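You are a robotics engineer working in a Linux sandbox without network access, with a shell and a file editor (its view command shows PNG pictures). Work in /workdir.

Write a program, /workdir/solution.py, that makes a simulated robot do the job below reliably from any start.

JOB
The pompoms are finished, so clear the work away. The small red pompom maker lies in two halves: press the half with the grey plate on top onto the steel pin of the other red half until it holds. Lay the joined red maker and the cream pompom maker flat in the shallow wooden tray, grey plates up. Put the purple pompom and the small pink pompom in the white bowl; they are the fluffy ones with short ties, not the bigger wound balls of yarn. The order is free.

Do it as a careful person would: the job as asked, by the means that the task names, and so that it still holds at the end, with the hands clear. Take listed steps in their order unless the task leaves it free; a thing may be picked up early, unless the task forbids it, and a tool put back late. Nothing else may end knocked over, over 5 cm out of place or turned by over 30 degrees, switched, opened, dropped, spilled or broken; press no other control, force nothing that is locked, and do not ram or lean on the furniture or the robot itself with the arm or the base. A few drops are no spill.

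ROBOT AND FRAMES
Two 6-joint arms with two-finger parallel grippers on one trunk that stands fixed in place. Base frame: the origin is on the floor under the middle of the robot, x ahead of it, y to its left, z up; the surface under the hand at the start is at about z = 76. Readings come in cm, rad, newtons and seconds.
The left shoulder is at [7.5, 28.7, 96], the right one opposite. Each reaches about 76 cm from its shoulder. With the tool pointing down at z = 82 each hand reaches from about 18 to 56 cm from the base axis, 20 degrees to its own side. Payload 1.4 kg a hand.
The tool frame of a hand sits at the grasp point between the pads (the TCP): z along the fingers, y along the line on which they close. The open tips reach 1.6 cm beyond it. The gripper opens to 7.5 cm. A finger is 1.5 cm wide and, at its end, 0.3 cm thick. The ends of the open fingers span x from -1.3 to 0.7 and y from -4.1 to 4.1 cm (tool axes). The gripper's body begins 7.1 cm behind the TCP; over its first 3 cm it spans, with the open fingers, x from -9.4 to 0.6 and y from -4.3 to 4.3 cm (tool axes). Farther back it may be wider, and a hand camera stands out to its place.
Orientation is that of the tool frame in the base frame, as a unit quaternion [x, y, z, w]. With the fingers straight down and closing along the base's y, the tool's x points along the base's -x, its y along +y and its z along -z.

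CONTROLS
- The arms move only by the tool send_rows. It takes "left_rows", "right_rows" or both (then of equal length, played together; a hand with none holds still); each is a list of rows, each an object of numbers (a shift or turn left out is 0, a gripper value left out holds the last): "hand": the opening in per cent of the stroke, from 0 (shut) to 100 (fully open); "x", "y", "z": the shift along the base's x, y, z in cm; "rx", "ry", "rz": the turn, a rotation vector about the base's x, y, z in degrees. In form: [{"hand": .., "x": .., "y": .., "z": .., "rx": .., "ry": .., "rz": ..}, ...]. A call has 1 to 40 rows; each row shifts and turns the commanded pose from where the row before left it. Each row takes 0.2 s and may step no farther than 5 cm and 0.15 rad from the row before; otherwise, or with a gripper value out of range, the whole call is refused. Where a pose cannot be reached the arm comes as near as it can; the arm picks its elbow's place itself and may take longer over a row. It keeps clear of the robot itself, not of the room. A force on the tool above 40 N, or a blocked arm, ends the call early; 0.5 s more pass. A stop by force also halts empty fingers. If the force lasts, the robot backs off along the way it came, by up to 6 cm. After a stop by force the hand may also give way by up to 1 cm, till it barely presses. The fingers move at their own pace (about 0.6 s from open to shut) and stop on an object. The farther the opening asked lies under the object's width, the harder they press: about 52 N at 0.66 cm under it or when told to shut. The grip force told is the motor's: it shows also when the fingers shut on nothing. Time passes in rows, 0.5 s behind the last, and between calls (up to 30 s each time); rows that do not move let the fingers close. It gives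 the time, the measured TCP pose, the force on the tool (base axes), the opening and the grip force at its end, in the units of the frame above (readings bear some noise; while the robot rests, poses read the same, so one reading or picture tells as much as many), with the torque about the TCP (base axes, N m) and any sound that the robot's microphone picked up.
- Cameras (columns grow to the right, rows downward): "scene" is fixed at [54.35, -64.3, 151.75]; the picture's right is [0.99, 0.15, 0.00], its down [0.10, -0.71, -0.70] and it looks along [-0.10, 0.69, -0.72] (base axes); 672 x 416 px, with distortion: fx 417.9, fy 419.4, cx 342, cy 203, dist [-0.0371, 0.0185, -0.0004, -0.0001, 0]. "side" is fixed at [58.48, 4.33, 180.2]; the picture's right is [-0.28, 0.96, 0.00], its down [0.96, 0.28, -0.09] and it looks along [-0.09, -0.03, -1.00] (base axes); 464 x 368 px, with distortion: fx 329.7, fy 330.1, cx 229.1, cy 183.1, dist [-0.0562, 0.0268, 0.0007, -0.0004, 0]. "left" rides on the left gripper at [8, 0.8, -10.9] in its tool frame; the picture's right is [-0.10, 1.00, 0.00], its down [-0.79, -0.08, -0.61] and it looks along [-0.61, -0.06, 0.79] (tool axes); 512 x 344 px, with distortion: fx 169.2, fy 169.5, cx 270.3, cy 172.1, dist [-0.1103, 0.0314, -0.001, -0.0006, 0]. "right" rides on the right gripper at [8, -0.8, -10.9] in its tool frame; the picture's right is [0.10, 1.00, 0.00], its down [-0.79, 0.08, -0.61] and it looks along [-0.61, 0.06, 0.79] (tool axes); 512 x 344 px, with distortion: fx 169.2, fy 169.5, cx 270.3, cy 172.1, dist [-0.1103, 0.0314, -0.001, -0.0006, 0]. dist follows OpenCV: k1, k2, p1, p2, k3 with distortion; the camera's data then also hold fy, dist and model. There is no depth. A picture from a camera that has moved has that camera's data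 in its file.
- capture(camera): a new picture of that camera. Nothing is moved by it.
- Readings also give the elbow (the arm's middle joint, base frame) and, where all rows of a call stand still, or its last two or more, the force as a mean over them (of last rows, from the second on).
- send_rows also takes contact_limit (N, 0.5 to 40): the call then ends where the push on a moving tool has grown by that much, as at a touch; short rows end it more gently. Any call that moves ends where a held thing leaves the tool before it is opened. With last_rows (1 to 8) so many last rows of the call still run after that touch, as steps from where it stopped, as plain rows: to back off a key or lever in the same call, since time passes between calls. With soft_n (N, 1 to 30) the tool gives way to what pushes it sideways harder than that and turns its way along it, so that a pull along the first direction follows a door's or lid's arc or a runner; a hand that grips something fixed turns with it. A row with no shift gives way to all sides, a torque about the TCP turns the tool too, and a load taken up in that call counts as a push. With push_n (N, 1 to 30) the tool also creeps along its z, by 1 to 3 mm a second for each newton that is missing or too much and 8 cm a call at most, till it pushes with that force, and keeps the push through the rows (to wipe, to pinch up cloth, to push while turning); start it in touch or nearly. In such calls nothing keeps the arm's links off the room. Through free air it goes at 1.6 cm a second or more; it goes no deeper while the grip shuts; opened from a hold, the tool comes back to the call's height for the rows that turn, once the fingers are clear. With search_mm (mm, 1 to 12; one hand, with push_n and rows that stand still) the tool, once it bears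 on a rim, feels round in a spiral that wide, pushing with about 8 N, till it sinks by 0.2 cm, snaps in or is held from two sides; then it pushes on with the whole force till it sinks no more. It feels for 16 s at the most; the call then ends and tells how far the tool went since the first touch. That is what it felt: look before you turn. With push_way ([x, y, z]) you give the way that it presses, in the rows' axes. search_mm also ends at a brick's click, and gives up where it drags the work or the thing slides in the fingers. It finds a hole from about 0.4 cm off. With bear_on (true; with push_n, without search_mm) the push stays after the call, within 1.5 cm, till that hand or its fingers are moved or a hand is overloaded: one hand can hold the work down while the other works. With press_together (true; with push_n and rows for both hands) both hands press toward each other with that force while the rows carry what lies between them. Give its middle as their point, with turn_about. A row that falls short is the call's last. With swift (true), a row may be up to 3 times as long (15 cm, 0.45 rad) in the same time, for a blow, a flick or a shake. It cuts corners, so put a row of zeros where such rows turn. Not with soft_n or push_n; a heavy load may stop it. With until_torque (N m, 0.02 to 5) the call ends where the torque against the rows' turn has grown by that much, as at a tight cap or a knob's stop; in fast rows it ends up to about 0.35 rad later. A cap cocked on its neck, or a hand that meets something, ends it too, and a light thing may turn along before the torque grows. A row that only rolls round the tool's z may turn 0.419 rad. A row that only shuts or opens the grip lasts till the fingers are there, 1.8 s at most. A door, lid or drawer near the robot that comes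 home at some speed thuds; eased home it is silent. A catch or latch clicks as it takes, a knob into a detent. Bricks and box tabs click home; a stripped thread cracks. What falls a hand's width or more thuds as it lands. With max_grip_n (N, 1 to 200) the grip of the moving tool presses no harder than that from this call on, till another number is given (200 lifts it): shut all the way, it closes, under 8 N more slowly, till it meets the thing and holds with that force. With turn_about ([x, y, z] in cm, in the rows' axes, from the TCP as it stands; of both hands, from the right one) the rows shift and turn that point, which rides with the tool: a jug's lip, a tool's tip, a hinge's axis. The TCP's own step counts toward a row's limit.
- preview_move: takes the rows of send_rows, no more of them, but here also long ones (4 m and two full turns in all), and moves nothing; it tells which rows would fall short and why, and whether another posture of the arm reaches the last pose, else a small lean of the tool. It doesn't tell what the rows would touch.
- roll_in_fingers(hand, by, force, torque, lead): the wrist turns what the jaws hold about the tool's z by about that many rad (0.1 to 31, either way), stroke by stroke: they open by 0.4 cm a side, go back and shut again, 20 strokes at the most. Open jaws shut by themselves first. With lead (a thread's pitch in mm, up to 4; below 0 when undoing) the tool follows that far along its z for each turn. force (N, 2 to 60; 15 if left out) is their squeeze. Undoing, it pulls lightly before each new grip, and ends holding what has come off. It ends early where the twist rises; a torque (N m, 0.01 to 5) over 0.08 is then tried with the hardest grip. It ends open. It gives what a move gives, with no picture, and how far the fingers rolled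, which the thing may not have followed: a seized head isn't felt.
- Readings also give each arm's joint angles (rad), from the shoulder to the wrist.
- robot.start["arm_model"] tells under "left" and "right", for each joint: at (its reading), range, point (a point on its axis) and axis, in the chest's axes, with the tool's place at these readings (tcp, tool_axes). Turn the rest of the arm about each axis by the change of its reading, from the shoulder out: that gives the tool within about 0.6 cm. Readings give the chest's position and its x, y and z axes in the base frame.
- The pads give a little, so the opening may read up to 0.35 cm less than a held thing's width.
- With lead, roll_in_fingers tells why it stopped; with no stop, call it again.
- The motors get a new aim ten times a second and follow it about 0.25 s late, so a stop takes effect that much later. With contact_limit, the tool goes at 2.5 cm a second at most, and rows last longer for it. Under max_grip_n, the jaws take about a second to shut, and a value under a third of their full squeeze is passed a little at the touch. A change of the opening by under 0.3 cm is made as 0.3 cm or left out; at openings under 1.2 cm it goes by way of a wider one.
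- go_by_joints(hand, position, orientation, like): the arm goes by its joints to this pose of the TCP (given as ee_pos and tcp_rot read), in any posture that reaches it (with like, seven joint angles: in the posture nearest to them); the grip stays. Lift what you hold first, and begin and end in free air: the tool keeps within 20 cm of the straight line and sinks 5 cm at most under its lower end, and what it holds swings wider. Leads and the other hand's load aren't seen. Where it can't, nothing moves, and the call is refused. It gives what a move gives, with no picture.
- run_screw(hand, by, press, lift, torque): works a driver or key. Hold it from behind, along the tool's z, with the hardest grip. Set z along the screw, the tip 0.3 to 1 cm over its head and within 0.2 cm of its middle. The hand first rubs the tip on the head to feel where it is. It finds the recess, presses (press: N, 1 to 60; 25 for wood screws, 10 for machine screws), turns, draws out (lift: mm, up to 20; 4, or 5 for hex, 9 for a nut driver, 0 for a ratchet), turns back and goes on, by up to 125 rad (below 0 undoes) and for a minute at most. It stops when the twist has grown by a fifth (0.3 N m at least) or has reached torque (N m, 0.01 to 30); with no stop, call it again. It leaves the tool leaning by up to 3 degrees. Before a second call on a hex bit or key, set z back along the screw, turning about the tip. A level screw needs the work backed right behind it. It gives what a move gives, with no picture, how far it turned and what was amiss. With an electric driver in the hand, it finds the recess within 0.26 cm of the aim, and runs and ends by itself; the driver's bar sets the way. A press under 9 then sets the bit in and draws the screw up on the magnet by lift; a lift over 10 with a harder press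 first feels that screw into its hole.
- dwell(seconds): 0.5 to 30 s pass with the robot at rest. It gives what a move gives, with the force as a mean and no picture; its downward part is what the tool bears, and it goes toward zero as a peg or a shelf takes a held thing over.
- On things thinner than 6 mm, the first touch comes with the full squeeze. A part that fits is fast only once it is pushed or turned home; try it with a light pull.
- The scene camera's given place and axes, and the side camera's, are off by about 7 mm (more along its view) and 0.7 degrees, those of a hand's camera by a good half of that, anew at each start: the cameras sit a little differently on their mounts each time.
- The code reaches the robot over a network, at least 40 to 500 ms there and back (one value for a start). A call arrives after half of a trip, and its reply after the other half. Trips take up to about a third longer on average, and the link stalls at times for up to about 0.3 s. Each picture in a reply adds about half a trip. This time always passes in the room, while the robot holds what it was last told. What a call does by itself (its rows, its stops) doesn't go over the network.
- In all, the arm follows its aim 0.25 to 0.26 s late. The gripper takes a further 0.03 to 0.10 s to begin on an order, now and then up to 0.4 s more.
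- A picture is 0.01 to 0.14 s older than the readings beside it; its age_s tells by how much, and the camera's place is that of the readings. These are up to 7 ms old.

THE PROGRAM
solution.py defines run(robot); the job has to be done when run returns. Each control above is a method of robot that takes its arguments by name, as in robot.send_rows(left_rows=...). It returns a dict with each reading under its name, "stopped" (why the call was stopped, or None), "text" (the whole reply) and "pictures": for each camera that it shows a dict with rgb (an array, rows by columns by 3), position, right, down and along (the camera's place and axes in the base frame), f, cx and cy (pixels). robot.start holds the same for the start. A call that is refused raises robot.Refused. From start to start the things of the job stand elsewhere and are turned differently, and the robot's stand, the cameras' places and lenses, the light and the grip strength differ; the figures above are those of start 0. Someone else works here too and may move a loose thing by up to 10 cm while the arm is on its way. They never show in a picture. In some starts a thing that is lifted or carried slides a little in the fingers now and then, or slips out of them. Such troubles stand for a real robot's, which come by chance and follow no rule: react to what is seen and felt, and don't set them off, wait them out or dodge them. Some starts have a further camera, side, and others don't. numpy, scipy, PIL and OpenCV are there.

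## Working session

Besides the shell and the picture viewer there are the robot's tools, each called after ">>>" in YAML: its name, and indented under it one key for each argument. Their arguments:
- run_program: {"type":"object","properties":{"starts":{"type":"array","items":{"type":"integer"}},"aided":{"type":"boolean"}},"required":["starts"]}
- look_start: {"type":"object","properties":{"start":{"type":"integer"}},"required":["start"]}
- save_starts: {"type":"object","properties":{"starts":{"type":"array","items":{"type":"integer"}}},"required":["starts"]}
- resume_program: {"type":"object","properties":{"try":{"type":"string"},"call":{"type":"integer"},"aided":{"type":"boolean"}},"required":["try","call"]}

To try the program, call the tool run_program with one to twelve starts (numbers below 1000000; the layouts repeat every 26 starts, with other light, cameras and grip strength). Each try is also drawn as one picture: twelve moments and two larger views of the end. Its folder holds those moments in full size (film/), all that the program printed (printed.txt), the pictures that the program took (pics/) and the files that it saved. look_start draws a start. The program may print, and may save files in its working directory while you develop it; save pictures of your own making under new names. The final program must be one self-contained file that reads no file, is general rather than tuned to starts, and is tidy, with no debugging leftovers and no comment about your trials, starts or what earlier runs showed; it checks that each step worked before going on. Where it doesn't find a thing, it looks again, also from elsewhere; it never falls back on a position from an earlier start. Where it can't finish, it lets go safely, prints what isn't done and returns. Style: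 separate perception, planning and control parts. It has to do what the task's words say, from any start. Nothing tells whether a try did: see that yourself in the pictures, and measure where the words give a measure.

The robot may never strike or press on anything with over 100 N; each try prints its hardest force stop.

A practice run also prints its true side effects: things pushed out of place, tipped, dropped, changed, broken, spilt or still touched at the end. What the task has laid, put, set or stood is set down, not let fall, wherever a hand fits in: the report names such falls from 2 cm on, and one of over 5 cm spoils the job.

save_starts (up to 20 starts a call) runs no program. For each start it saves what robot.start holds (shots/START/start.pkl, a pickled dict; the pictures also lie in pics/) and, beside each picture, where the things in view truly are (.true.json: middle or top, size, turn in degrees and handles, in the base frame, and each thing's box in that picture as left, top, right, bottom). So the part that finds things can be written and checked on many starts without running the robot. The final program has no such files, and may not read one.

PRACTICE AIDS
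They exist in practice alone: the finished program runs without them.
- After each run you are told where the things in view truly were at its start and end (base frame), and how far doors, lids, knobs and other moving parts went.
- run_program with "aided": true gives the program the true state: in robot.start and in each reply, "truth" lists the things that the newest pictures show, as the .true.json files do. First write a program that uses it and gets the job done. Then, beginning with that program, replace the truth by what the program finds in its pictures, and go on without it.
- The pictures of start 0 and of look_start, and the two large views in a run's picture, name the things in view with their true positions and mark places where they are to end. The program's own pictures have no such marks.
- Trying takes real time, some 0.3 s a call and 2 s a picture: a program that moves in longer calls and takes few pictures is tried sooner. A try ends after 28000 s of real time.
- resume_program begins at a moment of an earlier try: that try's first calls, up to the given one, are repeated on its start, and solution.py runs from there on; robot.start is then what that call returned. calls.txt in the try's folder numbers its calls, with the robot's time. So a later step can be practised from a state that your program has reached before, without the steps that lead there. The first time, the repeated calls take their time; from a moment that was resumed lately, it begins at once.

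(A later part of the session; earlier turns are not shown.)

```bash
cd /workdir && cat src/c_perception.py
```

```text
# ====================================================================================================== perception

LEAST_SCORE = 0.3


def camera_pose(picture):
    left, _, right = np.linalg.svd(np.array([picture[axis] for axis in ("right", "down", "along")], float).T)
    return Pose(left @ right, np.array(picture["position"], float))


class View:
    """A picture with its camera. Colours are taken relative to the table's wood, which removes any colour cast."""

    def __init__(self, picture, tool=None, mount=None, opening=FULL_OPENING):
        self.tool = tool
        self.camera = camera_pose(picture) if tool is None else tool @ mount
        self.tilt_doubt = 0.005 if tool is None else 0.05
        self.lens = np.array([[picture["f"], 0, picture["cx"]], [0, picture.get("fy", picture["f"]), picture["cy"]],
                              [0, 0, 1.0]])
        self.distortion = np.array(picture.get("dist", np.zeros(5)), float)
        self.rgb = picture["rgb"]
        self.size = np.array(self.rgb.shape[1::-1])
        self.free = np.ones(self.rgb.shape[:2], np.uint8)
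        if tool is not None:
            for solid in hand_solids(opening):
                cv2.fillConvexPoly(self.free, cv2.convexHull(self.project(tool(solid)).round().astype(np.int32)), 0)
            self.free = cv2.erode(self.free, np.ones((5, 5), np.uint8))
        relative = (self.rgb / self._wood_colour()).astype(np.float32)
        red, green, blue = cv2.split(relative)
        self.channels = np.dstack([relative.mean(axis=2), red - green, blue - green])

    def level(self, turn):
        """Put the hand's tilt right, once something that lies flat has shown it."""
        self.camera, self.tool = self.camera.turned(turn, self.tool.pos), self.tool.turned(turn)
        self.tilt_doubt = 0.015

    def _wood_colour(self):
        pixels = np.mgrid[2:self.size[0]:5, 2:self.size[1]:5].reshape(2, -1).T
        colours = self.rgb[pixels[:, 1], pixels[:, 0]] + 1.0
        places = self.on_plane(pixels, TABLE_Z)
        wood = ((self.rays(pixels)[:, 2] < 0) & (np.abs(places[:, :2] - [55, 0]) < [30, 50]).all(axis=1)
                & (self.free[pixels[:, 1], pixels[:, 0]] > 0) & (colours[:, 0] > 1.1 * colours[:, 2])
                & (colours.max(axis=1) < 245))
        colours = colours[wood] if wood.sum() > 50 else colours
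        brightness = colours.mean(axis=1, keepdims=True)
        return np.median(colours / brightness, axis=0) * np.median(brightness)

    def project(self, points):
        local = (np.asarray(points, float) - self.camera.pos) @ self.camera.rot
        x, y = np.moveaxis(local[..., :2] / np.maximum(local[..., 2:], 1e-3), -1, 0).clip(-4, 4)
        k1, k2, p1, p2, k3 = self.distortion
        r2 = x * x + y * y
        gain = 1 + r2 * (k1 + r2 * (k2 + r2 * k3))
        bent = np.stack([x * gain + 2 * p1 * x * y + p2 * (r2 + 2 * x * x),
                         y * gain + 2 * p2 * x * y + p1 * (r2 + 2 * y * y)], axis=-1)
        return bent * np.diag(self.lens)[:2] + self.lens[:2, 2]

    def rays(self, pixels):
        pixels = np.asarray(pixels, float)
        flat = cv2.undistortPointsIter(pixels.reshape(-1, 1, 2), self.lens, self.distortion, None, None, (3, 30, 1e-9))
        return (np.c_[flat[:, 0], np.ones(len(flat))] @ self.camera.rot.T).reshape(pixels.shape[:-1] + (3,))

    def on_plane(self, pixels, z):
        rays = self.rays(pixels)
        return self.camera.pos + rays * ((z - self.camera.pos[2]) / (rays[..., 2:] - 1e-9))

    def scale(self, point):
        """Pixels to the centimetre at this point."""
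        return self.lens[0, 0] / max((point - self.camera.pos) @ self.camera.normal, 1.0)

    def shows(self, pixels):
        inside = ((pixels > 2) & (pixels < self.size - 3)).all(axis=-1)
        index = np.where(inside[..., None], pixels, 0).round().astype(int)
        return inside & (self.free[index[..., 1], index[..., 0]] > 0)

    def sample(self, pixels):
        grid = np.atleast_3d(pixels if pixels.ndim == 3 else pixels[None]).astype(np.float32)
        values = cv2.remap(self.channels, grid, None, cv2.INTER_CUBIC, borderMode=cv2.BORDER_REPLICATE)
        return values.reshape(pixels.shape[:-1] + (3,))


def ramp(value, zero, one):
    return np.clip((value - zero) / (one - zero), 0, 1)


def colour_share(channels, colour):
    """How clearly these channel values have the colour, from 0 to 1."""
    brightness = channels[..., 0]
    red, blue = np.moveaxis(channels[..., 1:] / (np.abs(brightness[..., None]) + 0.15), -1, 0)
    if colour == "red":
        return ramp(red, 0.1, 0.3) * ramp(blue, -0.14, -0.06) * ramp(blue - 0.3 * red, 0.12, 0.04)
    if colour == "pink":
        return ramp(red, 0.15, 0.3) * ramp(blue - 0.3 * red, 0.06, 0.16) * ramp(blue, 0.9, 0.7)
    if colour == "purple":
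        return ramp(blue - red, 0.4, 0.7) * ramp(red, -0.12, -0.02)
    if colour == "grey":
        return ramp(blue - red, 0.05, 0.17) * ramp(red, 0.02, -0.04) * ramp(blue, 0.5, 0.35)
    if colour == "pale":
        return ramp(brightness, 0.6, 0.9) * ramp(np.abs(red), 0.3, 0.2)
    if colour == "dull":
        return ramp(red, 0.1, 0.02) * ramp(blue, -0.2, -0.12)
    return ramp(np.hypot(red, blue), 0.12, 0.07)


class Hull:
    """The outline of one convex piece in a picture."""

    def __init__(self, view, points):
        pixels = view.project(points)
        corners = cv2.convexHull(pixels.astype(np.float32), returnPoints=False).ravel()
        steps = np.roll(pixels[corners], -1, axis=0) - pixels[corners]
        self.corners = points[corners]
        self.lengths = length(steps) + 1e-9
        self.normals = steps[:, ::-1] * [1, -1] / self.lengths[:, None]
        self.offsets = (self.normals * pixels[corners]).sum(axis=1)

    def distance(self, pixels):
        return (pixels @ self.normals.T - self.offsets).max(axis=1)

    def samples(self, spacing):
        ends = np.r_[0, np.cumsum(self.lengths)]
        count = int(np.clip(ends[-1] / spacing, 4, 300))
        places = (np.arange(count) + 0.5) * ends[-1] / count
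        side = np.searchsorted(ends, places) - 1
        share = ((places - ends[side]) / self.lengths[side])[:, None]
        return self.corners[side] * (1 - share) + np.roll(self.corners, -1, axis=0)[side] * share, self.normals[side]


@dataclass
class Outline:
    """Points on the visible edges of a thing, with their outward normals in the picture and their kind of edge."""
    points: np.ndarray
    pixels: np.ndarray
    normals: np.ndarray
    edges: np.ndarray
    seen_share: float


def trace(view, pieces, pose, hidden_by=(), spacing=1.5):
    hulls = [Hull(view, pose(piece.points)) for piece in pieces]
    gap = min(1.5, 0.15 * view.scale(pose.pos))
    parts = []
    for piece, hull in zip(pieces, hulls):
        points, normals = hull.samples(spacing)
        pixels = view.project(points)
        edges = np.tile(np.array(piece.edge, float), (len(points), 1))
        keep, lower = np.ones(len(points), bool), np.full(len(points), np.inf)
        for other, other_hull in zip(pieces, hulls):
            if other is piece or MARK in (piece.layer, other.layer):
                continue
            if other.layer >= piece.layer:
                keep &= other_hull.distance(pixels) > (gap / 2 if other.layer == piece.layer else 1.3 * gap)
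            else:
                lower = np.minimum(lower, other_hull.distance(pixels))
        if piece.edge_on_lower:
            edges[lower < 0] = piece.edge_on_lower
        keep &= np.abs(lower) > gap
        parts.append((points[keep], pixels[keep], normals[keep], edges[keep]))
    points, pixels, normals, edges = (np.vstack(column) for column in zip(*parts))
    seen = view.shows(pixels)
    for hull in hidden_by:
        seen &= hull.distance(pixels) > 2.5
    return Outline(points[seen], pixels[seen], normals[seen], edges[seen], seen.mean() if len(seen) else 0.0)


def find_edges(view, outline, reach):
    """For each outline point, how far along its normal the best edge lies (pixels) and how clear it is (0 to 1)."""
    steps = np.arange(-reach - 1.5, reach + 1.51, 0.5)
    values = view.sample(outline.pixels[:, None] + steps[:, None] * outline.normals[:, None])
    profile = np.einsum("nsc,nc->ns", values, outline.edges)
    drop, steps = profile[:, :-2] - profile[:, 2:], steps[1:-1]
    best = 2 + np.argmax((drop * np.exp(-0.5 * (steps / reach) ** 2))[:, 2:-2], axis=1)
    around = np.take_along_axis(drop, best[:, None] + np.arange(-2, 3), axis=1)
    weights = np.maximum(around - 0.35 * around[:, 2:3], 0) + 1e-9
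    return steps[best] + weights @ np.linspace(-1, 1, 5) / weights.sum(axis=1), around[:, 2].clip(0, 1)


@dataclass
class Match:
    pose: Pose
    score: float
    seen_share: float


def fit_outline(view, pieces, pose, prior, reaches, hidden_by=()):
    """Move the pose till the outline lies on the picture's edges. prior(pose) gives further errors, in deviations."""
    for reach in reaches:
        outline = trace(view, pieces, pose, hidden_by)
        if len(outline.points) < 12:
            return Match(pose, 0.0, 0.0)
        offsets, clarity = find_edges(view, outline, reach)
        targets = outline.pixels + offsets[:, None] * outline.normals
        local = pose.inverse()(outline.points)
        deviation = max(0.3, reach / 4)

        def errors(step, base):
            moved = base.turned(rotation(step[:3])).shifted(step[3:])
            return np.r_[((view.project(moved(local)) - targets) * outline.normals).sum(axis=1), prior(moved)]

        for _ in range(3):
            now = errors(np.zeros(6), pose)
            slopes = np.array([(errors(1e-4 * axis, pose) - now) / 1e-4 for axis in np.eye(6)]).T
            weights = np.ones(len(now))
            weights[:len(local)] = clarity / (1 + (now[:len(local)] / (1.5 * deviation)) ** 2) / (4 * deviation ** 2)
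            step = -np.linalg.solve(slopes.T @ (weights[:, None] * slopes) + 1e-3 * np.eye(6), slopes.T @ (weights * now))
            pose = pose.turned(rotation(step[:3])).shifted(step[3:])
    outline = trace(view, pieces, pose, hidden_by)
    if len(outline.points) < 12:
        return Match(pose, 0.0, 0.0)
    offsets, clarity = find_edges(view, outline, 2.0)
    slack = max(0.8, 0.12 * view.scale(pose.pos))
    return Match(pose, float(np.mean(clarity * np.exp(-0.5 * (offsets / slack) ** 2))), outline.seen_share)


def find_mount(picture, tool, opening):
    """Where a hand's camera really sits in the tool's frame, told by the outline of the fingers."""
    view = View(picture)
    fingers = [Piece(solid, 0, FINGER_SHADE) for solid in finger_solids(opening, FINGER_SECTIONS[:4])]
    match = fit_outline(view, fingers, tool, near_prior(tool, 0.002, 0.4), (10, 10, 7, 4, 3, 2, 2))
    return (match.pose if match.score > 0.2 else tool).inverse() @ view.camera


def near_prior(expected, turn, shift):
    return lambda pose: np.r_[rotation_vector(expected.rot.T @ pose.rot) / turn,
                              expected.rot.T @ (pose.pos - expected.pos) / shift]


def align_roughly(view, kind, pose, span, yaws, hidden_by=()):
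    """Try shifts of up to span (cm) at each yaw, and give the pose whose outline has the most contrast."""
    middle = pose.pos + kind.height / 2 * UP
    scale = view.scale(middle)
    step = max(1.0, 0.17 * scale)
    count = int(min(span * scale / step, 9)) + 1
    shifts = step * np.mgrid[-count:count + 1, -count:count + 1].reshape(2, -1).T
    best_contrast, best = -np.inf, pose
    for yaw in yaws:
        turned = Pose.flat(*pose.pos, yaw)
        outline = trace(view, kind.pieces, turned, hidden_by, spacing=2 * step)
        if len(outline.points) < 8:
            continue
        pixels = outline.pixels + shifts[:, None]
        across = view.sample(pixels - step * outline.normals) - view.sample(pixels + step * outline.normals)
        contrast = np.einsum("snc,nc->sn", across, outline.edges).clip(-0.5, 2.0).mean(axis=1)
        if contrast.max() > best_contrast:
            place = view.on_plane(view.project(middle) + shifts[contrast.argmax()], middle[2])
            best_contrast, best = contrast.max(), turned.shifted(place - middle)
    return best


def resting_prior(view, start):
    """A thing rests on the table, as far as the camera's place is known. A hand's camera errs about the fingertips."""
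    foot, doubt = (start.pos, 0.2) if view.tool is None else (np.r_[view.tool.pos[:2], start.pos[2]], 0.5)
    return lambda pose: np.r_[pose.normal[:2] / view.tilt_doubt, pose.normal @ (pose.pos - foot) / doubt,
                              wrap(pose.yaw - start.yaw) / 0.5]


@dataclass
class Sighting:
    """A thing found in a picture. The turn about the fingertips, which set it upright, is a hand's error of tilt."""
    pose: Pose
    score: float
    turn: np.ndarray


def share_at(view, pixels, colour, hidden_by=(), unseen=1.0):
    seen = view.shows(pixels)
    for hull in hidden_by:
        seen &= hull.distance(pixels) > 1
    return colour_share(view.sample(pixels[seen]), colour).mean() if seen.any() else unseen


def colour_fit(view, kind, pose, hidden_by=()):
    """Whether the thing's colours are where they belong. A pompom's ends at its outline, unlike a ball of yarn's."""
    fit = np.prod([ramp(share_at(view, view.project(pose(points)), colour, hidden_by), 0.15, 0.55)
                   for colour, points in kind.swatches])
    if kind.form == "pompom":
        outline = trace(view, kind.pieces, pose, hidden_by)
        beyond = outline.pixels + outline.normals * (0.4 * view.scale(pose.pos) + 0.8)
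        fit *= ramp(share_at(view, beyond, kind.swatches[0][0], hidden_by, 0.0), 0.5, 0.2)
    return fit


def match_resting(view, kind, guess, span, yaws, hidden_by=()):
    start = align_roughly(view, kind, guess, span, yaws, hidden_by)
    wide = np.clip(0.55 * view.scale(start.pos), 2.5, 8.0)
    reaches = (wide, 0.75 * wide + 0.5, 0.4 * wide + 1.2, 2.0, 2.0)
    match = fit_outline(view, kind.pieces, start, resting_prior(view, start), reaches, hidden_by)
    raw = match.pose
    turn = uprighting(raw.normal)
    level = raw.turned(turn, None if view.tool is None else view.tool.pos)
    plausible = ramp(raw.tilt, 0.3, 0.18) * ramp(abs(level.pos[2] - guess.pos[2]), 2.5, 1.5)
    score = match.score * colour_fit(view, kind, raw, hidden_by) * ramp(match.seen_share, 0.15, 0.4) * plausible
    yaw = 0.0 if kind.half_length == 0 else guess.yaw + wrap(level.yaw - guess.yaw, np.pi)
    return Sighting(Pose.flat(*level.pos, yaw), float(score), turn)


class TopView:
    """A picture laid out flat, at some height over the part of the table that the arms can reach."""
    STEP = 0.3
    GRID = np.moveaxis(np.mgrid[12:84:STEP, -62:62:STEP], 0, -1)

    def __init__(self, view, height):
        self.points = np.dstack([self.GRID, np.full(self.GRID.shape[:2], TABLE_Z + height)])
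        pixels = view.project(self.points)
        sight = self.points - view.camera.pos
        fine_enough = length(sight) < view.lens[0, 0] / 2.2
        self.seen = (view.shows(pixels) & (sight @ view.camera.normal > 1) & fine_enough).astype(np.float32)
        self.channels = view.sample(pixels)

    def mean_in_ring(self, values, inner, outer):
        half = int(outer / self.STEP) + 1
        distance = self.STEP * length(np.moveaxis(np.mgrid[-half:half + 1, -half:half + 1], 0, -1))
        kernel = ((distance >= inner) & (distance <= outer)).astype(np.float32)
        total = cv2.filter2D((values * self.seen).astype(np.float32), -1, kernel, borderType=cv2.BORDER_CONSTANT)
        seen = cv2.filter2D(self.seen, -1, kernel, borderType=cv2.BORDER_CONSTANT)
        return total / np.maximum(seen, 0.6 * kernel.sum())

    def peaks(self, response, least, apart, count):
        response, found = response.copy(), []
        while len(found) < count and response.max() > least:
            found.append(np.unravel_index(response.argmax(), response.shape))
            response[length(self.GRID - self.GRID[found[-1]]) < apart] = 0
        return found


def blob_guesses(view, kind):
    """Places where a patch of the thing's colour and about its size stands out."""
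    colour, points = ("red", [kind.middle]) if kind in (PLATE_HALF, RED_MAKER) else kind.swatches[0]
    top = TopView(view, points[0][2])
    share = colour_share(top.channels, colour)
    response = top.mean_in_ring(share, 0, kind.radius) - top.mean_in_ring(share, kind.radius + 1.0, kind.radius + 2.5)
    return [Pose.flat(*top.GRID[peak], TABLE_Z) for peak in top.peaks(response, 0.12, kind.radius + 2.0, 5)]


def tray_guesses(view):
    """Poses at which the brightness drops outward along all four sides of the tray's rim."""
    top = TopView(view, TRAY.height)
    brightness = cv2.GaussianBlur(np.log(np.abs(top.channels[..., 0]) + 0.15), (0, 0), 1.2)
    slope = np.dstack(np.gradient(brightness)) * cv2.erode(top.seen, np.ones((5, 5)))[..., None]
    yaws, responses = np.arange(0, np.pi, np.radians(3)), []
    half = int(length(TRAY_OUTER) / top.STEP) + 2
    for yaw in yaws:
        corners = Pose.flat(0, 0, 0, yaw)(prism(rectangle(*TRAY_OUTER), 0.0))[:, :2]
        sides = []
        for a, b in zip(corners, np.roll(corners, -1, axis=0)):
            kernel = np.zeros((2 * half + 1, 2 * half + 1), np.float32)
            cv2.line(kernel, *(tuple(int(v) for v in (half + end[::-1] / top.STEP).round()) for end in (a, b)), 1.0)
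            inward = -(a + b) / length(a + b)
            rise = (slope @ inward / 0.04).clip(0, 1).astype(np.float32)
            sides.append(cv2.filter2D(rise, -1, kernel / kernel.sum(), borderType=cv2.BORDER_CONSTANT))
        responses.append(np.mean(sides, axis=0) - 0.25 * np.std(sides, axis=0))
    best = np.argmax(responses, axis=0)
    return [Pose.flat(*top.GRID[peak], TABLE_Z, yaws[best[peak]])
            for peak in top.peaks(np.max(responses, axis=0), 0.35, 4.0, 3)]


def search(view, kind, hidden_by=()):
    """All that may be this kind of thing in the picture."""
    if kind is TRAY:
        return [match_resting(view, kind, guess, 1.0, [guess.yaw], hidden_by) for guess in tray_guesses(view)]
    yaws = np.arange(0, np.pi, np.pi / 15) if kind.form == "maker" else [0.0]
    return [match_resting(view, kind, guess, 1.5, yaws, hidden_by) for guess in blob_guesses(view, kind)]


def apart(one, other):
    return length((one.pos - other.pos)[:2])


def refind(view, kind, expected, hidden_by=()):
    """The thing at about its expected pose."""
    turns = np.radians([0, -6, 6, -13, 13]) if kind.half_length else np.zeros(1)
    return match_resting(view, kind, expected, 1.5, expected.yaw + turns, hidden_by)


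def find_near(view, kind, expected, hidden_by=()):
    """The thing in a hand's picture, where it is expected or where it has been moved to; None if it does not show."""
    best = refind(view, kind, expected, hidden_by)
    if best.score < 0.55:
        others = [sighting for sighting in search(view, kind, hidden_by) if apart(sighting.pose, expected) < 18]
        best = max([best] + others, key=lambda sighting: sighting.score)
        if kind.half_length:
            best.pose = Pose.flat(*best.pose.pos, expected.yaw + wrap(best.pose.yaw - expected.yaw, np.pi))
    return best if best.score > LEAST_SCORE else None


def most_likely(views, found, weight):
    """The pose that the views agree on best, taken from the steepest of those that show it well; None if none does."""
    def backing(pose):
        return [max([other.score for other in others if apart(other.pose, pose) < 6], default=0.0) for others in found]

    def worth(pose):
        scores = backing(pose)
        return weight(pose) * (max(scores) + sum(scores)) / 2

    rated = [(view, sighting) for view, sightings in zip(views, found) for sighting in sightings]
    best = max((sighting.pose for _, sighting in rated), key=worth, default=None)
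    if best is None or worth(best) < LEAST_SCORE:
        return None
    good = [(view, sighting.pose) for view, sighting in rated
            if apart(sighting.pose, best) < 6 and sighting.score > 0.7 * max(backing(best))]
    return min(good, key=lambda pair: apart(pair[0].camera, pair[1]) / (pair[0].camera.pos[2] - TABLE_Z))[1]


def bareness(views):
    """A function that tells how surely the table is bare round a point, from 0 to 1."""
    tops = [TopView(view, 0.0) for view in views]
    bare = np.max([top.mean_in_ring(colour_share(top.channels, "wood"), 0, 5.0) for top in tops], axis=0)
    return lambda point: bare[tuple(((point[:2] - TopView.GRID[0, 0]) / TopView.STEP).round().astype(int))]


def cover(view, kind, pose):
    """The parts of the picture that a thing hides."""
    return [Hull(view, pose(piece.points)) for piece in kind.pieces if piece.layer != MARK]


def find_hold(view, kind, hold):
    """The hold as the hand's own picture shows it, after any sliding; None if the thing is not between the fingers."""
    expected = view.tool @ hold.inverse()
    if kind.form == "pompom":
        colour, points = kind.swatches[0]
        return hold if share_at(view, view.project(expected(points)), colour, unseen=0.0) > 0.35 else None
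    best = Match(expected, 0.0, 0.0)
    for slide in [(0, 0, 0), (0, 0, 0.7), (0.7, 0, 0), (-0.7, 0, 0), (0.7, 0, 0.9), (-0.7, 0, 0.9)]:
        start = expected.shifted(view.tool.rot @ slide)
        match = fit_outline(view, kind.pieces, start, near_prior(start, 0.15, 0.5), (8, 6, 4, 3, 2, 2))
        best = max(best, match, key=lambda each: each.score)
        if best.score > 0.6:
            break
    return best.pose.inverse() @ view.tool if best.score > LEAST_SCORE else None


def find_beneath(view, pin, plate):
    """The pin half, mostly hidden by the plate half that is held above it."""
    return fit_outline(view, PIN_HALF.pieces, pin, near_prior(pin, 0.015, 0.3), (6, 4, 3, 2, 2),
                       cover(view, PLATE_HALF, plate))
```

```bash
cd /workdir && cat src/d_planning.py
```

```text
# ======================================================================================================== planning
# A world maps each kind of thing to its pose. A hold is the pose of the tool in the frame of the thing it grips.

HOVER = 8.0
DETOUR_COST = 3.0
AZIMUTHS = np.radians(np.arange(0, 360, 15))
LEANS = np.radians([0, -15, 10, 20, 28, 35, 41, 46, 50, 53, 56])


def tool_rotation(azimuth, lean):
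    """Fingers that close level and lean from straight down toward the azimuth, with the camera behind them."""
    return rotation(azimuth * UP) @ rotation([0, -lean, 0]) @ np.diag([-1.0, 1.0, -1.0])


def stack(poses):
    return np.array([pose.rot for pose in poses]), np.array([pose.pos for pose in poses])


class Reach:
    """Which tool poses an arm can take: it turns on its base, bends in one plane, and swings and rolls its wrist."""
    JOINTS = [0, 1, 3, 4, 5, 6]

    def __init__(self, start, side):
        model = start["arm_model"][side]
        chest = Pose(np.array(start["chest axes"], float).T, np.array(start["chest position"], float))
        tool = chest @ Pose(np.array(model["tool_axes"], float).T, np.array(model["tcp"], float))
        base, shoulder, elbow, pitch, swing, _ = chest(model["point"])[self.JOINTS]
        axes = np.array(model["axis"], float)[self.JOINTS] @ chest.rot.T
        wrist = swing + axes[4] * (axes[4] @ (pitch - swing))
        self.base = base * [1, 1, 0]
        self.shoulder = np.array([length((shoulder - base)[:2]), shoulder[2]])
        self.links = length(np.diff([shoulder, elbow, pitch, wrist], axis=0))
        self.wrist = tool.inverse()(wrist)
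        level = np.cross(UP, wrist - base)
        senses = np.sign((axes * [UP, level, level, level, np.cross(level, wrist - pitch), tool.normal]).sum(axis=1))
        leeway = (np.array(model["range"]).T - model["at"])[:, self.JOINTS]
        self.limits = self._angles(*stack([tool]))[0] + np.sort(senses * leeway, axis=0)

    def _angles(self, rots, places):
        upper, fore, last = self.links
        wrist = places + rots @ self.wrist - self.base
        bearing = heading(wrist)
        outward = np.c_[np.cos(bearing), np.sin(bearing), np.zeros(len(bearing))]
        fingers = rots[:, :, 2]
        dip = np.arctan2(-fingers[:, 2], (fingers * outward).sum(axis=1))
        swing = np.arcsin(np.clip((fingers * np.cross(outward, UP)).sum(axis=1), -1, 1))
        across = np.einsum("ni,nij->nj", -np.sin(dip)[:, None] * outward - np.cos(dip)[:, None] * UP, rots)
        span = np.c_[length(wrist[:, :2]) - last * np.cos(dip), wrist[:, 2] + last * np.sin(dip)] - self.shoulder
        bend = np.arccos(np.clip((length(span) ** 2 - upper ** 2 - fore ** 2) / (2 * upper * fore), -1, 1))
        upper_dip = -heading(span) - np.arctan2(fore * np.sin(bend), upper + fore * np.cos(bend))
        angles = np.c_[bearing, upper_dip, bend, dip - upper_dip - bend, swing, -heading(across)]
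        return angles, upper + fore - length(span)

    def slack(self, rots, places):
        """About how far each pose is from the end of the arm's reach; below zero beyond it."""
        angles, stretch = self._angles(rots, places)
        return np.minimum(stretch, 15 * np.minimum(angles - self.limits[0], self.limits[1] - angles).min(axis=1))

    def distance(self, point):
        return length((point - self.base)[..., :2])

    def pose(self, radius, bearing, z, lean):
        return Pose(tool_rotation(bearing, lean), self.base + radius * along(bearing) + z * UP)


def gap(kind, pose, points):
    """How far the points are from a thing, which counts as solid down to the table; below zero inside it."""
    local = (points - pose.pos) @ pose.rot
    flat, above = local[..., :2], local[..., 2] - kind.height
    if kind.form == "pompom":
        return np.hypot(length(flat), np.maximum(local[..., 2] - kind.grip_height, 0)) - 0.8 * kind.radius
    if kind is TRAY:
        aside = np.maximum((np.abs(flat) - TRAY_OUTER).max(axis=-1), (TRAY_INNER - np.abs(flat)).min(axis=-1))
    elif kind is BOWL:
        inside = np.interp(local[..., 2], BOWL_INSIDE[:, 1], BOWL_INSIDE[:, 0])
        aside = np.maximum(length(flat) - kind.radius, 0.85 * (inside - length(flat)))
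    else:
        bar = length(np.maximum(np.abs(flat) - [kind.half_length - 0.8, 0], 0)) - 0.8
        aside = np.minimum(length(flat) - kind.radius, bar)
    return np.where((aside > 0) & (above > 0), np.hypot(aside, above), np.maximum(aside, above))


def clearance(rots, places, points, obstacles):
    """For each pose, the least gap between its points and the obstacles."""
    spread = points @ rots.transpose(0, 2, 1) + places[:, None]
    gaps = [gap(kind, pose, spread).min(axis=1) for kind, pose in obstacles.items()]
    return np.min(gaps + [np.full(len(places), np.inf)], axis=0)


def height_over_table(rots, places, points):
    return (rots[:, 2] @ points.T).min(axis=1) + places[:, 2] - TABLE_Z


def without(world, *kinds):
    return {kind: pose for kind, pose in world.items() if kind not in kinds}


def hand_points(opening):
    depths, least, thickness = np.array(FINGER_SECTIONS[::-1]).T
    fingers = [[x, side * (opening / 2 + np.interp(z, depths, thickness)), z]
               for z in np.linspace(depths[0], depths[-1], 8) for side in (1, -1)
               for x in np.linspace(np.interp(z, depths, least), FINGER_EDGE, 3)]
    palm = [[x, y, -5.5] for x in (-9.4, -4.3, FINGER_EDGE) for y in (-2.0, 2.0)]
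    return np.vstack([fingers, palm, camera_points()])


def camera_points():
    box = np.array(list(itertools.product((-1.2, 1.2), (-2.0, 0.0, 2.0), (-1.2, 1.2)))) + CAMERA_BOX
    return np.vstack([box, CAMERA_BOX * [0.5, 1, 1]])


def body_points(kind):
    if kind.form == "pompom":
        return lathe([(0.5 * kind.radius, 0.0), (kind.radius, kind.grip_height)], count=8)
    ends = [(side * kind.half_length * share, y) for side in (1, -1) for share in (0.75, 1.0) for y in (-0.7, 0.7)]
    return np.vstack([circle(kind.radius, 0.0, count=12), prism(ends, 0.0)])


def loose_opening(kind):
    """An opening that is just clear of the thing."""
    return min(FULL_OPENING, 2 * kind.radius + (0.3 if kind.form == "pompom" else 1.2))


def posture_costs(reach, tools, opening, obstacles, lean_weight=3.0):
    """What speaks against each of these tool poses: little reach to spare, a strong lean, things close by."""
    rots, places = stack(tools)
    slack = np.minimum(reach.slack(rots, places), reach.slack(rots, places + HOVER * UP) + 0.8)
    room = height_over_table(rots, places, camera_points()) - 0.3
    usable = (slack > 1.0) & (room > 0.3)
    room[usable] = np.minimum(room[usable], clearance(rots[usable], places[usable], hand_points(opening), obstacles))
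    lean = np.arccos(np.clip(-rots[:, 2, 2], -1, 1))
    costs = 0.5 * np.maximum(3.5 - slack, 0) ** 2 + lean_weight * lean ** 2 + 2 * np.maximum(1.8 - room, 0) ** 2
    return np.where(usable & (room > 0.0), costs, np.inf)


def make_hold(kind, azimuth, lean, shortfall=0.0):
    rot = tool_rotation(azimuth, lean)
    tip_z, tip_x, _ = FINGER_SECTIONS[0]
    depth = kind.grip_depth - shortfall
    place = kind.middle + 0.4 * shortfall * UP - rot @ [-0.44 * depth, 0, tip_z - depth]
    lowest = min((place + rot @ [x, 0, tip_z])[2] for x in (tip_x, FINGER_EDGE))
    return Pose(rot, place + max(0.15 - lowest, 0) * UP)


def possible_holds(kind):
    """Pairs of a hold and its cost. A maker is taken by its ring, clear of its hinges; a far pompom by the tips."""
    if kind.form == "pompom":
        return [(make_hold(kind, azimuth, lean, shortfall), 2.5 * shortfall ** 2)
                for azimuth in AZIMUTHS for lean in LEANS for shortfall in (0.0, 0.5, 1.0)]
    return [(make_hold(kind, end + askew, lean), 6 * askew ** 2)
            for end in (0, np.pi) for askew in np.radians(np.arange(-40, 41, 10)) for lean in LEANS
            if abs(askew) < 0.45 + 0.5 * lean]


@dataclass
class Berths:
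    """Poses in which a thing may be put down, each with a cost. The host is what it is put in or on, if anything."""
    host: Kind
    poses: list
    costs: np.ndarray


def free_berths(world, kind, host, poses, costs, wanted, least):
    room = clearance(*stack(poses), body_points(kind), without(world, kind))
    costs = costs + 2 * np.maximum(wanted - room, 0) ** 2
    keep = np.flatnonzero(room > least)
    return Berths(host, [poses[index] for index in keep], costs[keep])


def tray_berths(world, kind):
    """Places toward either end of the tray, which leaves the other end for the other maker."""
    spots = [(side * x, y) for side in (1, -1) for x in (4.0, 5.0, 6.0, 7.0) for y in (-3.0, -1.5, 0.0, 1.5, 3.0)]
    poses = [world[TRAY] @ Pose.flat(x, y, TRAY_FLOOR, yaw) for x, y in spots for yaw in AZIMUTHS]
    costs = np.repeat([0.3 * (abs(x) - 6) ** 2 + 0.05 * y ** 2 for x, y in spots], len(AZIMUTHS))
    return free_berths(world, kind, TRAY, poses, costs, wanted=2.2, least=0.7)


def rest_height(world, kind, point):
    """How high a pompom's foot comes to rest over this point of the bowl, on the bowl or on the other pompom."""
    bowl, size = world[BOWL], kind.grip_height
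    radii = np.linspace(0, BOWL_INSIDE[-1, 0], 30)
    aside = np.abs(radii - length((point - bowl.pos)[:2]))
    floor = np.interp(radii, *BOWL_INSIDE.T)
    heights = [bowl.pos[2] + (floor + np.sqrt(np.maximum(size ** 2 - aside ** 2, 0)))[aside < size].max()]
    for other, pose in without(world, kind).items():
        apart, touching = length((point - pose.pos)[:2]), size + other.grip_height
        if other.form == "pompom" and apart < touching:
            heights.append(pose(other.middle)[2] + np.sqrt(touching ** 2 - apart ** 2))
    return max(heights) - size


def bowl_berths(world, kind):
    """Places low in the bowl, somewhat off its middle so that both pompoms lie side by side."""
    poses, costs = [], []
    for radius, angle in itertools.product((1.2, 2.2, 3.2), AZIMUTHS[::3]):
        point = world[BOWL].pos + radius * along(angle)
        height = rest_height(world, kind, point)
        for spare in (0.0, 0.6, 1.2):
            poses.append(Pose.flat(*point[:2], height + spare))
            costs.append(1.5 * (height - world[BOWL].pos[2]) + 2.5 * spare)
    return Berths(BOWL, poses, np.array(costs))


def pin_berths(world):
    """The plate half seated on the pin half, in line with it."""
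    return Berths(PIN_HALF, [world[PIN_HALF] @ Pose.flat(0, 0, JOINED_LIFT, yaw) for yaw in (0, np.pi)], np.zeros(2))


def table_berths(world, kind, taker, bareness):
    """Free places on the table from which the taker's arm can easily take the thing."""
    spots = [np.array([x, y, TABLE_Z]) for x in range(30, 49, 3) for y in range(-21, 22, 3)]
    poses, costs = [], []
    for spot in spots:
        if TRAY in world and (np.abs(world[TRAY].inverse()(spot)[:2]) < TRAY_OUTER).all():
            continue
        for askew in np.radians([0] if kind.form == "pompom" else [-40, -20, 0, 20, 40, 140, 160, 180, 200, 220]):
            poses.append(Pose.flat(*spot, heading(spot - taker.base) + askew))
            costs.append(0.03 * (taker.distance(spot) - 39) ** 2 + 0.04 * length(spot - world[kind].pos)
                         + np.sin(askew) ** 2 + 15 * (1 - bareness(spot)))
    return free_berths(world, kind, None, poses, np.array(costs), wanted=4.5, least=2.0)


@dataclass
class Placement:
    cost: float
    berth: Pose = None
    tool: Pose = None


def plan_placement(reach, world, kind, hold, berths, near=None):
    """The best berth and tool pose for a thing held so. A maker keeps its lean; a pompom may be turned any way."""
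    if not berths.poses:
        return Placement(np.inf)
    if kind.form == "pompom":
        middle = hold.inverse()(kind.middle)
        rots = [tool_rotation(azimuth, lean) for azimuth in AZIMUTHS for lean in LEANS]
        tools = [Pose(rot, berth(kind.middle) - rot @ middle) for berth in berths.poses for rot in rots]
    else:
        tools = [berth @ hold for berth in berths.poses]
    each = len(tools) // len(berths.poses)
    if berths.host is PIN_HALF:
        costs = posture_costs(reach, tools, loose_opening(kind), without(world, kind, PIN_HALF), lean_weight=30.0)
    else:
        costs = posture_costs(reach, tools, loose_opening(kind), without(world, kind))
    costs += np.repeat(berths.costs, each) + change_costs(tools, near)
    best = costs.argmin()
    return Placement(costs[best], berths.poses[best // each], tools[best])


def change_costs(tools, near):
    """A slight preference for staying near the tool's present pose."""
    if near is None:
        return 0.0
    rots, places = stack(tools)
    turn = np.arccos(np.clip(((rots * near.rot).sum(axis=(1, 2)) - 1) / 2, -1, 1))
    return 1.5 * turn + 0.1 * length((places - near.pos)[:, :2])


@dataclass
class Transfer:
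    """Which arm takes a thing by which hold, and the berth that it can then put it in."""
    cost: float
    side: str = None
    hold: Pose = None
    berth: Pose = None


def plan_transfer(reaches, world, kind, berths, near=None):
    """The best hold with which one arm can both take the thing and put it in one of the berths."""
    holds, hold_costs = zip(*possible_holds(kind))
    tools = [world[kind] @ hold for hold in holds]
    best = Transfer(np.inf)
    for side, reach in reaches.items():
        costs = posture_costs(reach, tools, FULL_OPENING, without(world, kind)) + hold_costs + change_costs(tools, near)
        for index in np.argsort(costs)[:1 if kind.form == "pompom" else None]:
            if costs[index] >= best.cost:
                break
            placement = plan_placement(reach, world, kind, holds[index], berths)
            if costs[index] + placement.cost < best.cost:
                best = Transfer(costs[index] + placement.cost, side, holds[index], placement.berth)
    return best


@dataclass
class Errand:
    """A thing to move: to its goal, or, given a taker, to a place on the table that suits the taker's arm."""
    kind: Kind
    taker: Reach = None
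    bareness: object = None

    def berths(self, world):
        if self.taker:
            return table_berths(world, self.kind, self.taker, self.bareness)
        if self.kind is PLATE_HALF:
            return pin_berths(world)
        return (tray_berths if HOMES[self.kind] is TRAY else bowl_berths)(world, self.kind)

    def plan(self, reaches, world, near=None):
        return plan_transfer(reaches, world, self.kind, self.berths(world), near)


def choose_errand(reaches, world, kind, bareness):
    """Take the thing straight to its goal, or first bring it or the pin half nearer; None if neither can be done."""
    direct = Errand(kind)
    best, least = direct, direct.plan(reaches, world).cost
    for moved, taker in itertools.product([kind, PIN_HALF] if kind is PLATE_HALF else [kind], reaches.values()):
        if least < DETOUR_COST:
            break
        detour = Errand(moved, taker, bareness)
        first = detour.plan(reaches, world)
        if DETOUR_COST + first.cost < least:
            cost = DETOUR_COST + first.cost + min(direct.plan(reaches, {**world, moved: first.berth}).cost, 100.0)
            if cost < least:
                best, least = detour, cost
    return best if np.isfinite(least) else None


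def lookouts(reach):
    """Poses high over the table from which a hand's camera sees other parts of it."""
    inward = -np.sign(reach.base[1])
    return [reach.pose(32.0, inward * bearing, TABLE_Z + 20, 0.0) for bearing in (0.1, 0.55, 0.9)]


def swing_path(reach, start, goal):
    """Poses from start to goal that swing about the arm's base and never turn the wrist through its stop."""
    polar, leans = [], []
    for pose in (start, goal):
        bearing = heading(pose.pos - reach.base)
        azimuth = bearing + wrap(heading(pose.rot[:, 1]) - np.pi / 2 - bearing)
        polar.append(np.array([reach.distance(pose.pos), bearing, pose.pos[2], azimuth]))
        leans.append(rotation(-azimuth * UP) @ pose.rot)
    change, tip = polar[1] - polar[0], rotation_vector(leans[1] @ leans[0].T)
    count = 2 + int(max(length(goal.pos - start.pos) / 2.0, abs(change[3]) / 0.09, length(tip) / 0.09))
    path = []
    for share in np.linspace(0, 1, count):
        radius, bearing, z, azimuth = polar[0] + share * change
        path.append(Pose(rotation(azimuth * UP) @ rotation(share * tip) @ leans[0],
                         reach.base + radius * along(bearing) + z * UP))
    return path


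def plan_route(reach, start, goal, points, obstacles, margin):
    """The swing from start to goal, raised no more than it takes to keep the points clear of table and things."""
    path = swing_path(reach, start, goal)
    rots, places = stack(path)
    lifts = np.maximum(margin - height_over_table(rots, places, points), 0)
    for _ in range(30):
        lifts += 0.5 * (clearance(rots, places + lifts[:, None] * UP, points, obstacles) < margin)
    apart = np.abs(np.subtract.outer(np.arange(len(path)), np.arange(len(path))))
    lifts = (lifts - np.maximum(apart - 2, 0)).max(axis=1)
    raised = [pose.shifted(lift * UP) for pose, lift in zip(path, lifts)]
    return raised[:1] + raised + raised[-1:] + [goal]
```

```bash
cd /workdir && cat src/e_control.py src/f_job.py
```

```text
# ========================================================================================================= control

class Setback(Exception):
    """A step has not worked out, so the job has to look again and try anew."""


def rows_between(start, goal, stride):
    shift, turn = goal.pos - start.pos, rotation_vector(goal.rot @ start.rot.T)
    count = 1 + int(max(length(shift) / stride, length(turn) / 0.13))
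    step = np.r_[shift, np.degrees(turn)] / count
    return [dict(zip(("x", "y", "z", "rx", "ry", "rz"), step.tolist())) for _ in range(count)]


class Arm:
    """One arm. Its joints are soft, so it is steered by its readings; its camera shows how far these are tilted."""

    def __init__(self, robot, side):
        self.robot, self.side = robot, side
        self.reach = Reach(robot.start, side)
        self.reading = robot.start
        self.skew = np.eye(3)
        self.command = self.pose
        picture = robot.start["pictures"].get(side) or self.picture()
        self.mount = find_mount(picture, self.pose, self.opening)
        self.rest = self.reach.pose(24.0, 0.75 * np.sign(self.reach.base[1]), TABLE_Z + 22, 0.3)
        self.load, self.hold = None, None

    @property
    def pose(self):
        rot = Rotation.from_quat(self.reading[f"{self.side}_tcp_rot"]).as_matrix()
        return Pose(self.skew @ rot, np.array(self.reading[f"{self.side}_ee_pos"], float))

    @property
    def opening(self):
        return self.reading[f"{self.side}_grip_width"]

    @property
    def load_pose(self):
        return self.pose @ self.hold.inverse()

    def picture(self):
        return self.robot.capture(camera=self.side)["pictures"][self.side]

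    def look(self):
        return View(self.picture(), self.pose, self.mount, self.opening)

    def level(self, turn):
        """Take the tool to be turned so much from where it was thought to be."""
        self.skew, self.command = turn @ self.skew, self.command.turned(turn)

    def send(self, rows, **options):
        self.reading = self.robot.send_rows(**{f"{self.side}_rows": rows}, **options)
        if self.reading["stopped"]:
            self.command = self.pose
        return self.reading["stopped"]

    def follow(self, poses, stride=2.5):
        rows = []
        for pose in poses:
            rows += rows_between(self.command.turned(self.skew.T), pose.turned(self.skew.T), stride)
            self.command = pose
        for first in range(0, len(rows), 40):
            stopped = self.send(rows[first:first + 40])
            if stopped:
                raise Setback(f"the {self.side} arm was stopped: {stopped}")

    def nudge(self, shift, turn=(0.0, 0.0, 0.0), stride=1.5):
        self.follow([self.command.turned(rotation(turn)).shifted(shift)], stride)

    def approach(self, target, tolerance=0.25, tries=5):
        """Go straight to a pose close by, and correct till the readings agree with it."""
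        for gain in [1.0] + [0.7] * tries:
            shift, turn = target.pos - self.pose.pos, rotation_vector(target.rot @ self.pose.rot.T)
            if length(shift * [1, 1, 0.5]) < tolerance and length(turn) < 0.02:
                break
            self.nudge(gain * shift, gain * turn)
            if length(self.command.pos - self.pose.pos) > 3.0:
                self.follow([self.pose])
                raise Setback(f"the {self.side} arm does not follow")

    def rise(self, height):
        self.nudge((height + min(1.0, height)) * UP, stride=1.2)

    def lower(self, target, step=0.3, give=0.6):
        """Sink to the target in short steps that hold the course, but no farther once something bears the hand."""
        idle = -1.0
        while idle < give:
            miss = target.pos - self.pose.pos
            if miss[2] > -0.04:
                return
            down = np.clip(-miss[2], 0.12, step)
            self.nudge(np.r_[0.5 * miss[:2].clip(-0.3, 0.3), -down])
            sunk = target.pos[2] - miss[2] - self.pose.pos[2]
            idle = 0.0 if sunk > 0.5 * down else idle + down - sunk
        self.nudge(give * UP)

    def travel(self, goal, world):
        """Swing over to the goal, clear of all things; with a load no higher than that takes."""
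        self.level(self.skew.T)
        points = hand_points(self.opening)
        if self.load:
            points = np.vstack([points, self.hold.inverse()(body_points(self.load))])
        obstacles = without(world, self.load)
        self.follow(plan_route(self.reach, self.pose, goal, points, obstacles, 2.3 if self.load else 4.0),
                    stride=2.2 if self.load else 4.0)

    def park(self, world):
        if apart(self.pose, self.rest) > 4:
            self.travel(self.rest, world)

    def open(self, width=FULL_OPENING):
        self.send([{"hand": 100 * width / FULL_OPENING}], max_grip_n=200)
        self.load, self.hold = None, None

    def shut(self, force):
        self.send([{"hand": 0}, {"x": 0.0}, {"x": 0.0}], max_grip_n=force)

    def press_down(self, force):
        """Press straight down, and tell whether something was heard to snap."""
        self.send([{"x": 0.0} for _ in range(8)], push_n=force, push_way=[0, 0, -1])
        self.command = self.pose
        return "snap" in self.reading["text"]


# ========================================================================================================= the job

MAKER_GRIP, POMPOM_GRIP, PRESS = 40.0, 10.0, 28.0
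MOST_SETBACKS = 6


def is_near(pose, other):
    return length(pose.pos - other.pos) < 3.0 and length(rotation_vector(pose.rot @ other.rot.T)) < 0.3


def is_home(kind, pose, home):
    local = home.inverse()(pose.pos)
    if HOMES[kind] is TRAY:
        return (np.abs(local[:2]) < TRAY_INNER - 2).all()
    return length(local[:2]) < 5.0


class Job:
    def __init__(self, robot):
        self.robot = robot
        self.arms = {side: Arm(robot, side) for side in SIDES}
        self.reaches = {side: arm.reach for side, arm in self.arms.items()}
        self.cameras = [name for name in ("scene", "side") if name in robot.start["pictures"]]
        self.world, self.bareness = {}, None
        self.joined = False
        self.stowed = {}
        self.doubted = []
        self.setbacks = Counter()

    # ---- looking

    def loose_things(self):
        red = [RED_MAKER] if self.joined else [PLATE_HALF, PIN_HALF]
        return [kind for kind in red + [CREAM_MAKER, PURPLE_POMPOM, PINK_POMPOM] if kind not in self.stowed]

    def credit(self, kind, pose):
        """How far to believe a sighting: less out of reach, far from the last one, or where a close look failed."""
        reach = min(reach.distance(pose.pos) for reach in self.reaches.values())
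        moved = apart(pose, self.world[kind]) if kind in self.world else 0.0
        doubts = sum(other is kind and apart(pose, place) < 5 for other, place in self.doubted)
        return ramp(reach, 84, 74) * (1.0 if moved < 18 else 0.7) * 0.8 ** doubts

    def settle_on(self, kind, pose):
        self.world[kind] = pose
        self.world.update({thing: pose @ local for thing, local in self.stowed.items() if HOMES[thing] is kind})

    def find_in(self, views, kinds):
        """Note where these things are, and give those that the views do not show."""
        missing = []
        for kind in kinds:
            pose = most_likely(views, [search(view, kind) for view in views], partial(self.credit, kind))
            if pose is None:
                missing.append(kind)
            else:
                self.settle_on(kind, Pose.flat(*pose.pos[:2], TABLE_Z, pose.yaw))
        return missing

    def survey(self, needed):
        """Look over the table with the arms out of the way; look for what is needed with the hands as well."""
        for arm in self.arms.values():
            arm.park(self.world)
        views = [View(self.robot.capture(camera=name)["pictures"][name]) for name in self.cameras]
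        self.bareness = bareness(views)
        missing = [kind for kind in self.find_in(views, [TRAY, BOWL] + self.loose_things()) if kind in needed]
        for arm in self.arms.values():
            for lookout in lookouts(arm.reach):
                if missing:
                    arm.travel(lookout, self.world)
                    missing = self.find_in([arm.look()], missing)
            arm.park(self.world)
        if missing:
            raise Setback(f"the {missing[0].name} is not to be seen")

    def watch(self, arm):
        """A picture from the hand, in which any load is checked, and the parts of it that the load hides."""
        view = arm.look()
        if not arm.load:
            return view, ()
        kind, hold = arm.load, find_hold(view, arm.load, arm.hold) if arm.opening > 0.3 else None
        if hold is None:
            raise Setback(f"the {kind.name} is not in the hand")
        arm.hold = hold
        return view, cover(view, kind, arm.load_pose)

    def inspect(self, arm, kind):
        """Find the thing from close by, level the hand by it, and correct the places of its neighbours."""
        view, hidden = self.watch(arm)
        hidden = [*hidden, *(hull for thing in self.stowed if HOMES[thing] is kind
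                             for hull in cover(view, thing, self.world[thing]))]
        sighting = find_near(view, kind, self.world[kind], hidden)
        if sighting is None:
            self.doubted.append((kind, self.world[kind]))
            raise Setback(f"the {kind.name} is not where it was seen")
        self.settle_on(kind, sighting.pose)
        if kind.form != "pompom":
            view.level(sighting.turn)
            arm.level(sighting.turn)
        for other, pose in without(self.world, kind, arm.load, *self.stowed).items():
            if apart(pose, arm.pose) < 14 + max(other.radius, other.half_length):
                sighting = refind(view, other, pose, hidden)
                if sighting.score > 0.45:
                    self.settle_on(other, sighting.pose)

    # ---- taking and putting

    def hover_over(self, errand):
        """Bring a hand over the thing, planning anew after each close look till it is where the plan wants it."""
        kind, arm = errand.kind, None
        for _ in range(5):
            transfer = errand.plan(self.reaches, self.world, arm and arm.pose.shifted(-HOVER * UP))
            if transfer.side is None:
                break
            hover = (self.world[kind] @ transfer.hold).shifted(HOVER * UP)
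            if arm is self.arms[transfer.side] and is_near(arm.pose, hover):
                return arm, transfer.hold
            if arm and arm is not self.arms[transfer.side]:
                arm.park(self.world)
            arm = self.arms[transfer.side]
            arm.open()
            arm.travel(hover, self.world)
            self.inspect(arm, kind)
        raise Setback(f"there is no good way to take the {kind.name}")

    def take(self, errand):
        kind = errand.kind
        arm, hold = self.hover_over(errand)
        for height in (min(kind.height, 3.5) + 0.7, 1.2):
            expected = self.world[kind]
            arm.approach((expected @ hold).shifted(height * UP))
            self.inspect(arm, kind)
            if apart(self.world[kind], expected) > 1.5 or abs(wrap(self.world[kind].yaw - expected.yaw)) > 0.3:
                raise Setback(f"the {kind.name} has moved")
        grasp = self.world[kind] @ hold
        arm.approach(grasp.shifted(0.8 * UP), tolerance=0.2)
        arm.lower(grasp)
        arm.shut(MAKER_GRIP if kind.form == "maker" else POMPOM_GRIP)
        if kind.form == "maker" and abs(arm.opening - 2 * kind.radius) > 0.6:
            raise Setback(f"the fingers have missed the ring of the {kind.name}")
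        arm.load, arm.hold = kind, self.world[kind].inverse() @ arm.pose
        arm.rise(2.0)
        self.watch(arm)
        return arm

    def carry(self, arm, errand):
        """Bring the load over its berth, planning anew after each close look, and give the placement."""
        for visit in range(5):
            berths = errand.berths(self.world)
            placement = plan_placement(arm.reach, self.world, arm.load, arm.hold, berths, arm.pose if visit else None)
            if placement.tool is None:
                break
            top = self.world[berths.host](berths.host.height * UP)[2] if berths.host else TABLE_Z
            hover = placement.tool.shifted((top + 2.3 - placement.berth.pos[2]) * UP)
            if berths.host is PIN_HALF:
                hover = hover.shifted(-3.5 * np.cross(hover.rot[:, 1], -UP))
            if visit and is_near(arm.pose, hover):
                return placement
            arm.travel(hover, self.world)
            if berths.host:
                self.inspect(arm, berths.host)
            else:
                self.watch(arm)
        raise Setback(f"there is no good way to put the {arm.load.name} down")

    def let_go(self, arm):
        kind = arm.load
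        self.world[kind] = Pose.flat(*(arm.load_pose(kind.middle) - kind.middle), arm.load_pose.yaw)
        arm.open(loose_opening(kind))
        arm.rise(HOVER)
        arm.open()

    def put(self, arm, errand):
        placement = self.carry(arm, errand)
        arm.approach(placement.tool.shifted((arm.pose.pos[2] - placement.tool.pos[2]) * UP), tolerance=0.4)
        arm.approach(placement.tool.shifted(1.0 * UP))
        self.watch(arm)
        arm.lower(placement.tool.shifted(-0.3 * UP) if errand.kind.form == "maker" else placement.tool)
        self.let_go(arm)

    # ---- joining

    def measure_join(self, arm):
        """Where the held half is in the frame of the pin half beneath it."""
        view, _ = self.watch(arm)
        match = find_beneath(view, self.world[PIN_HALF], arm.load_pose)
        if match.score < 0.45:
            return None
        self.world[PIN_HALF] = match.pose
        return match.pose.inverse() @ arm.load_pose

    def over_pin(self, arm, height):
        """The tool pose that has the held half in line with the pin half, so high above it."""
        pin = self.world[PIN_HALF]
        yaw = np.pi * round(wrap(arm.load_pose.yaw - pin.yaw) / np.pi)
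        return pin @ Pose.flat(0, 0, height, yaw) @ arm.hold

    def thread(self, arm):
        """Lower the held half on to the pin, and tell whether the pin has gone in."""
        for _ in range(4):
            arm.approach(self.over_pin(arm, PIN_TOP + 0.4), tolerance=0.06, tries=9)
            place = self.measure_join(arm)
            if place is None:
                return False
            if length(place.pos[:2]) < 0.1:
                break
        arm.lower(self.over_pin(arm, JOINED_LIFT - 0.8), step=0.2)
        place = self.measure_join(arm)
        return place is not None and place.pos[2] < JOINED_LIFT + 0.4 and length(place.pos[:2]) < 0.3

    def holds_on(self, arm):
        """Lift the held half, and tell whether the pin half comes along."""
        together = arm.pose.inverse() @ self.world[PIN_HALF]
        arm.approach(arm.pose.shifted(2.0 * UP), tolerance=0.5)
        view, _ = self.watch(arm)
        match = find_beneath(view, arm.pose @ together, arm.load_pose)
        return match.score > 0.45 and length(match.pose.pos - arm.load_pose.pos) < JOINED_LIFT + 0.5

    def join(self, arm, errand):
        for _ in range(4):
            self.carry(arm, errand)
            if self.thread(arm):
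                arm.press_down(PRESS)
                seated = arm.pose
                self.measure_join(arm)
                if self.holds_on(arm):
                    arm.lower(seated.shifted(-0.2 * UP))
                    self.let_go(arm)
                    del self.world[PLATE_HALF]
                    self.world[RED_MAKER], self.joined = self.world.pop(PIN_HALF), True
                    return
            arm.rise(2.0)
        raise Setback("the halves will not join")

    # ---- the whole

    def confirm(self, arm, kind):
        """Look whether the thing lies in its home, and note it as put away if so."""
        home = HOMES[kind]
        self.inspect(arm, home)
        self.inspect(arm, kind)
        if is_home(kind, self.world[kind], self.world[home]):
            self.stowed[kind] = self.world[home].inverse() @ self.world[kind]

    def advance(self, kind):
        self.survey([kind, HOMES.get(kind, PIN_HALF)])
        errand = choose_errand(self.reaches, self.world, kind, self.bareness)
        if errand is None:
            raise Setback(f"the {kind.name} is out of reach")
        arm = self.take(errand)
        if errand.taker:
            self.put(arm, errand)
            self.setbacks[kind] += 0.5
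        elif kind is PLATE_HALF:
            self.join(arm, errand)
        else:
            self.put(arm, errand)
            self.confirm(arm, kind)

    def recover(self):
        """Set down what the hands still hold, and lift them clear."""
        for arm in self.arms.values():
            if arm.load:
                with suppress(Setback):
                    self.watch(arm)
                    self.put(arm, Errand(arm.load, arm.reach, self.bareness))
            with suppress(Setback):
                if arm.pose.pos[2] < TABLE_Z + HOVER:
                    arm.open(min(FULL_OPENING, arm.opening + 1.5))
                    arm.rise(HOVER)
                arm.open()

    def work(self):
        while True:
            open_tasks = [kind for kind in self.loose_things()
                          if kind is not PIN_HALF and self.setbacks[kind] < MOST_SETBACKS]
            if not open_tasks:
                break
            try:
                self.advance(open_tasks[0])
            except Setback as setback:
                print(f"Trying again: {setback}.")
                self.setbacks[open_tasks[0]] += 1
                self.recover()
        for arm in self.arms.values():
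            arm.park(self.world)


def run(robot):
    job = Job(robot)
    job.work()
    print("Not done:", [kind.name for kind in job.loose_things()])
```

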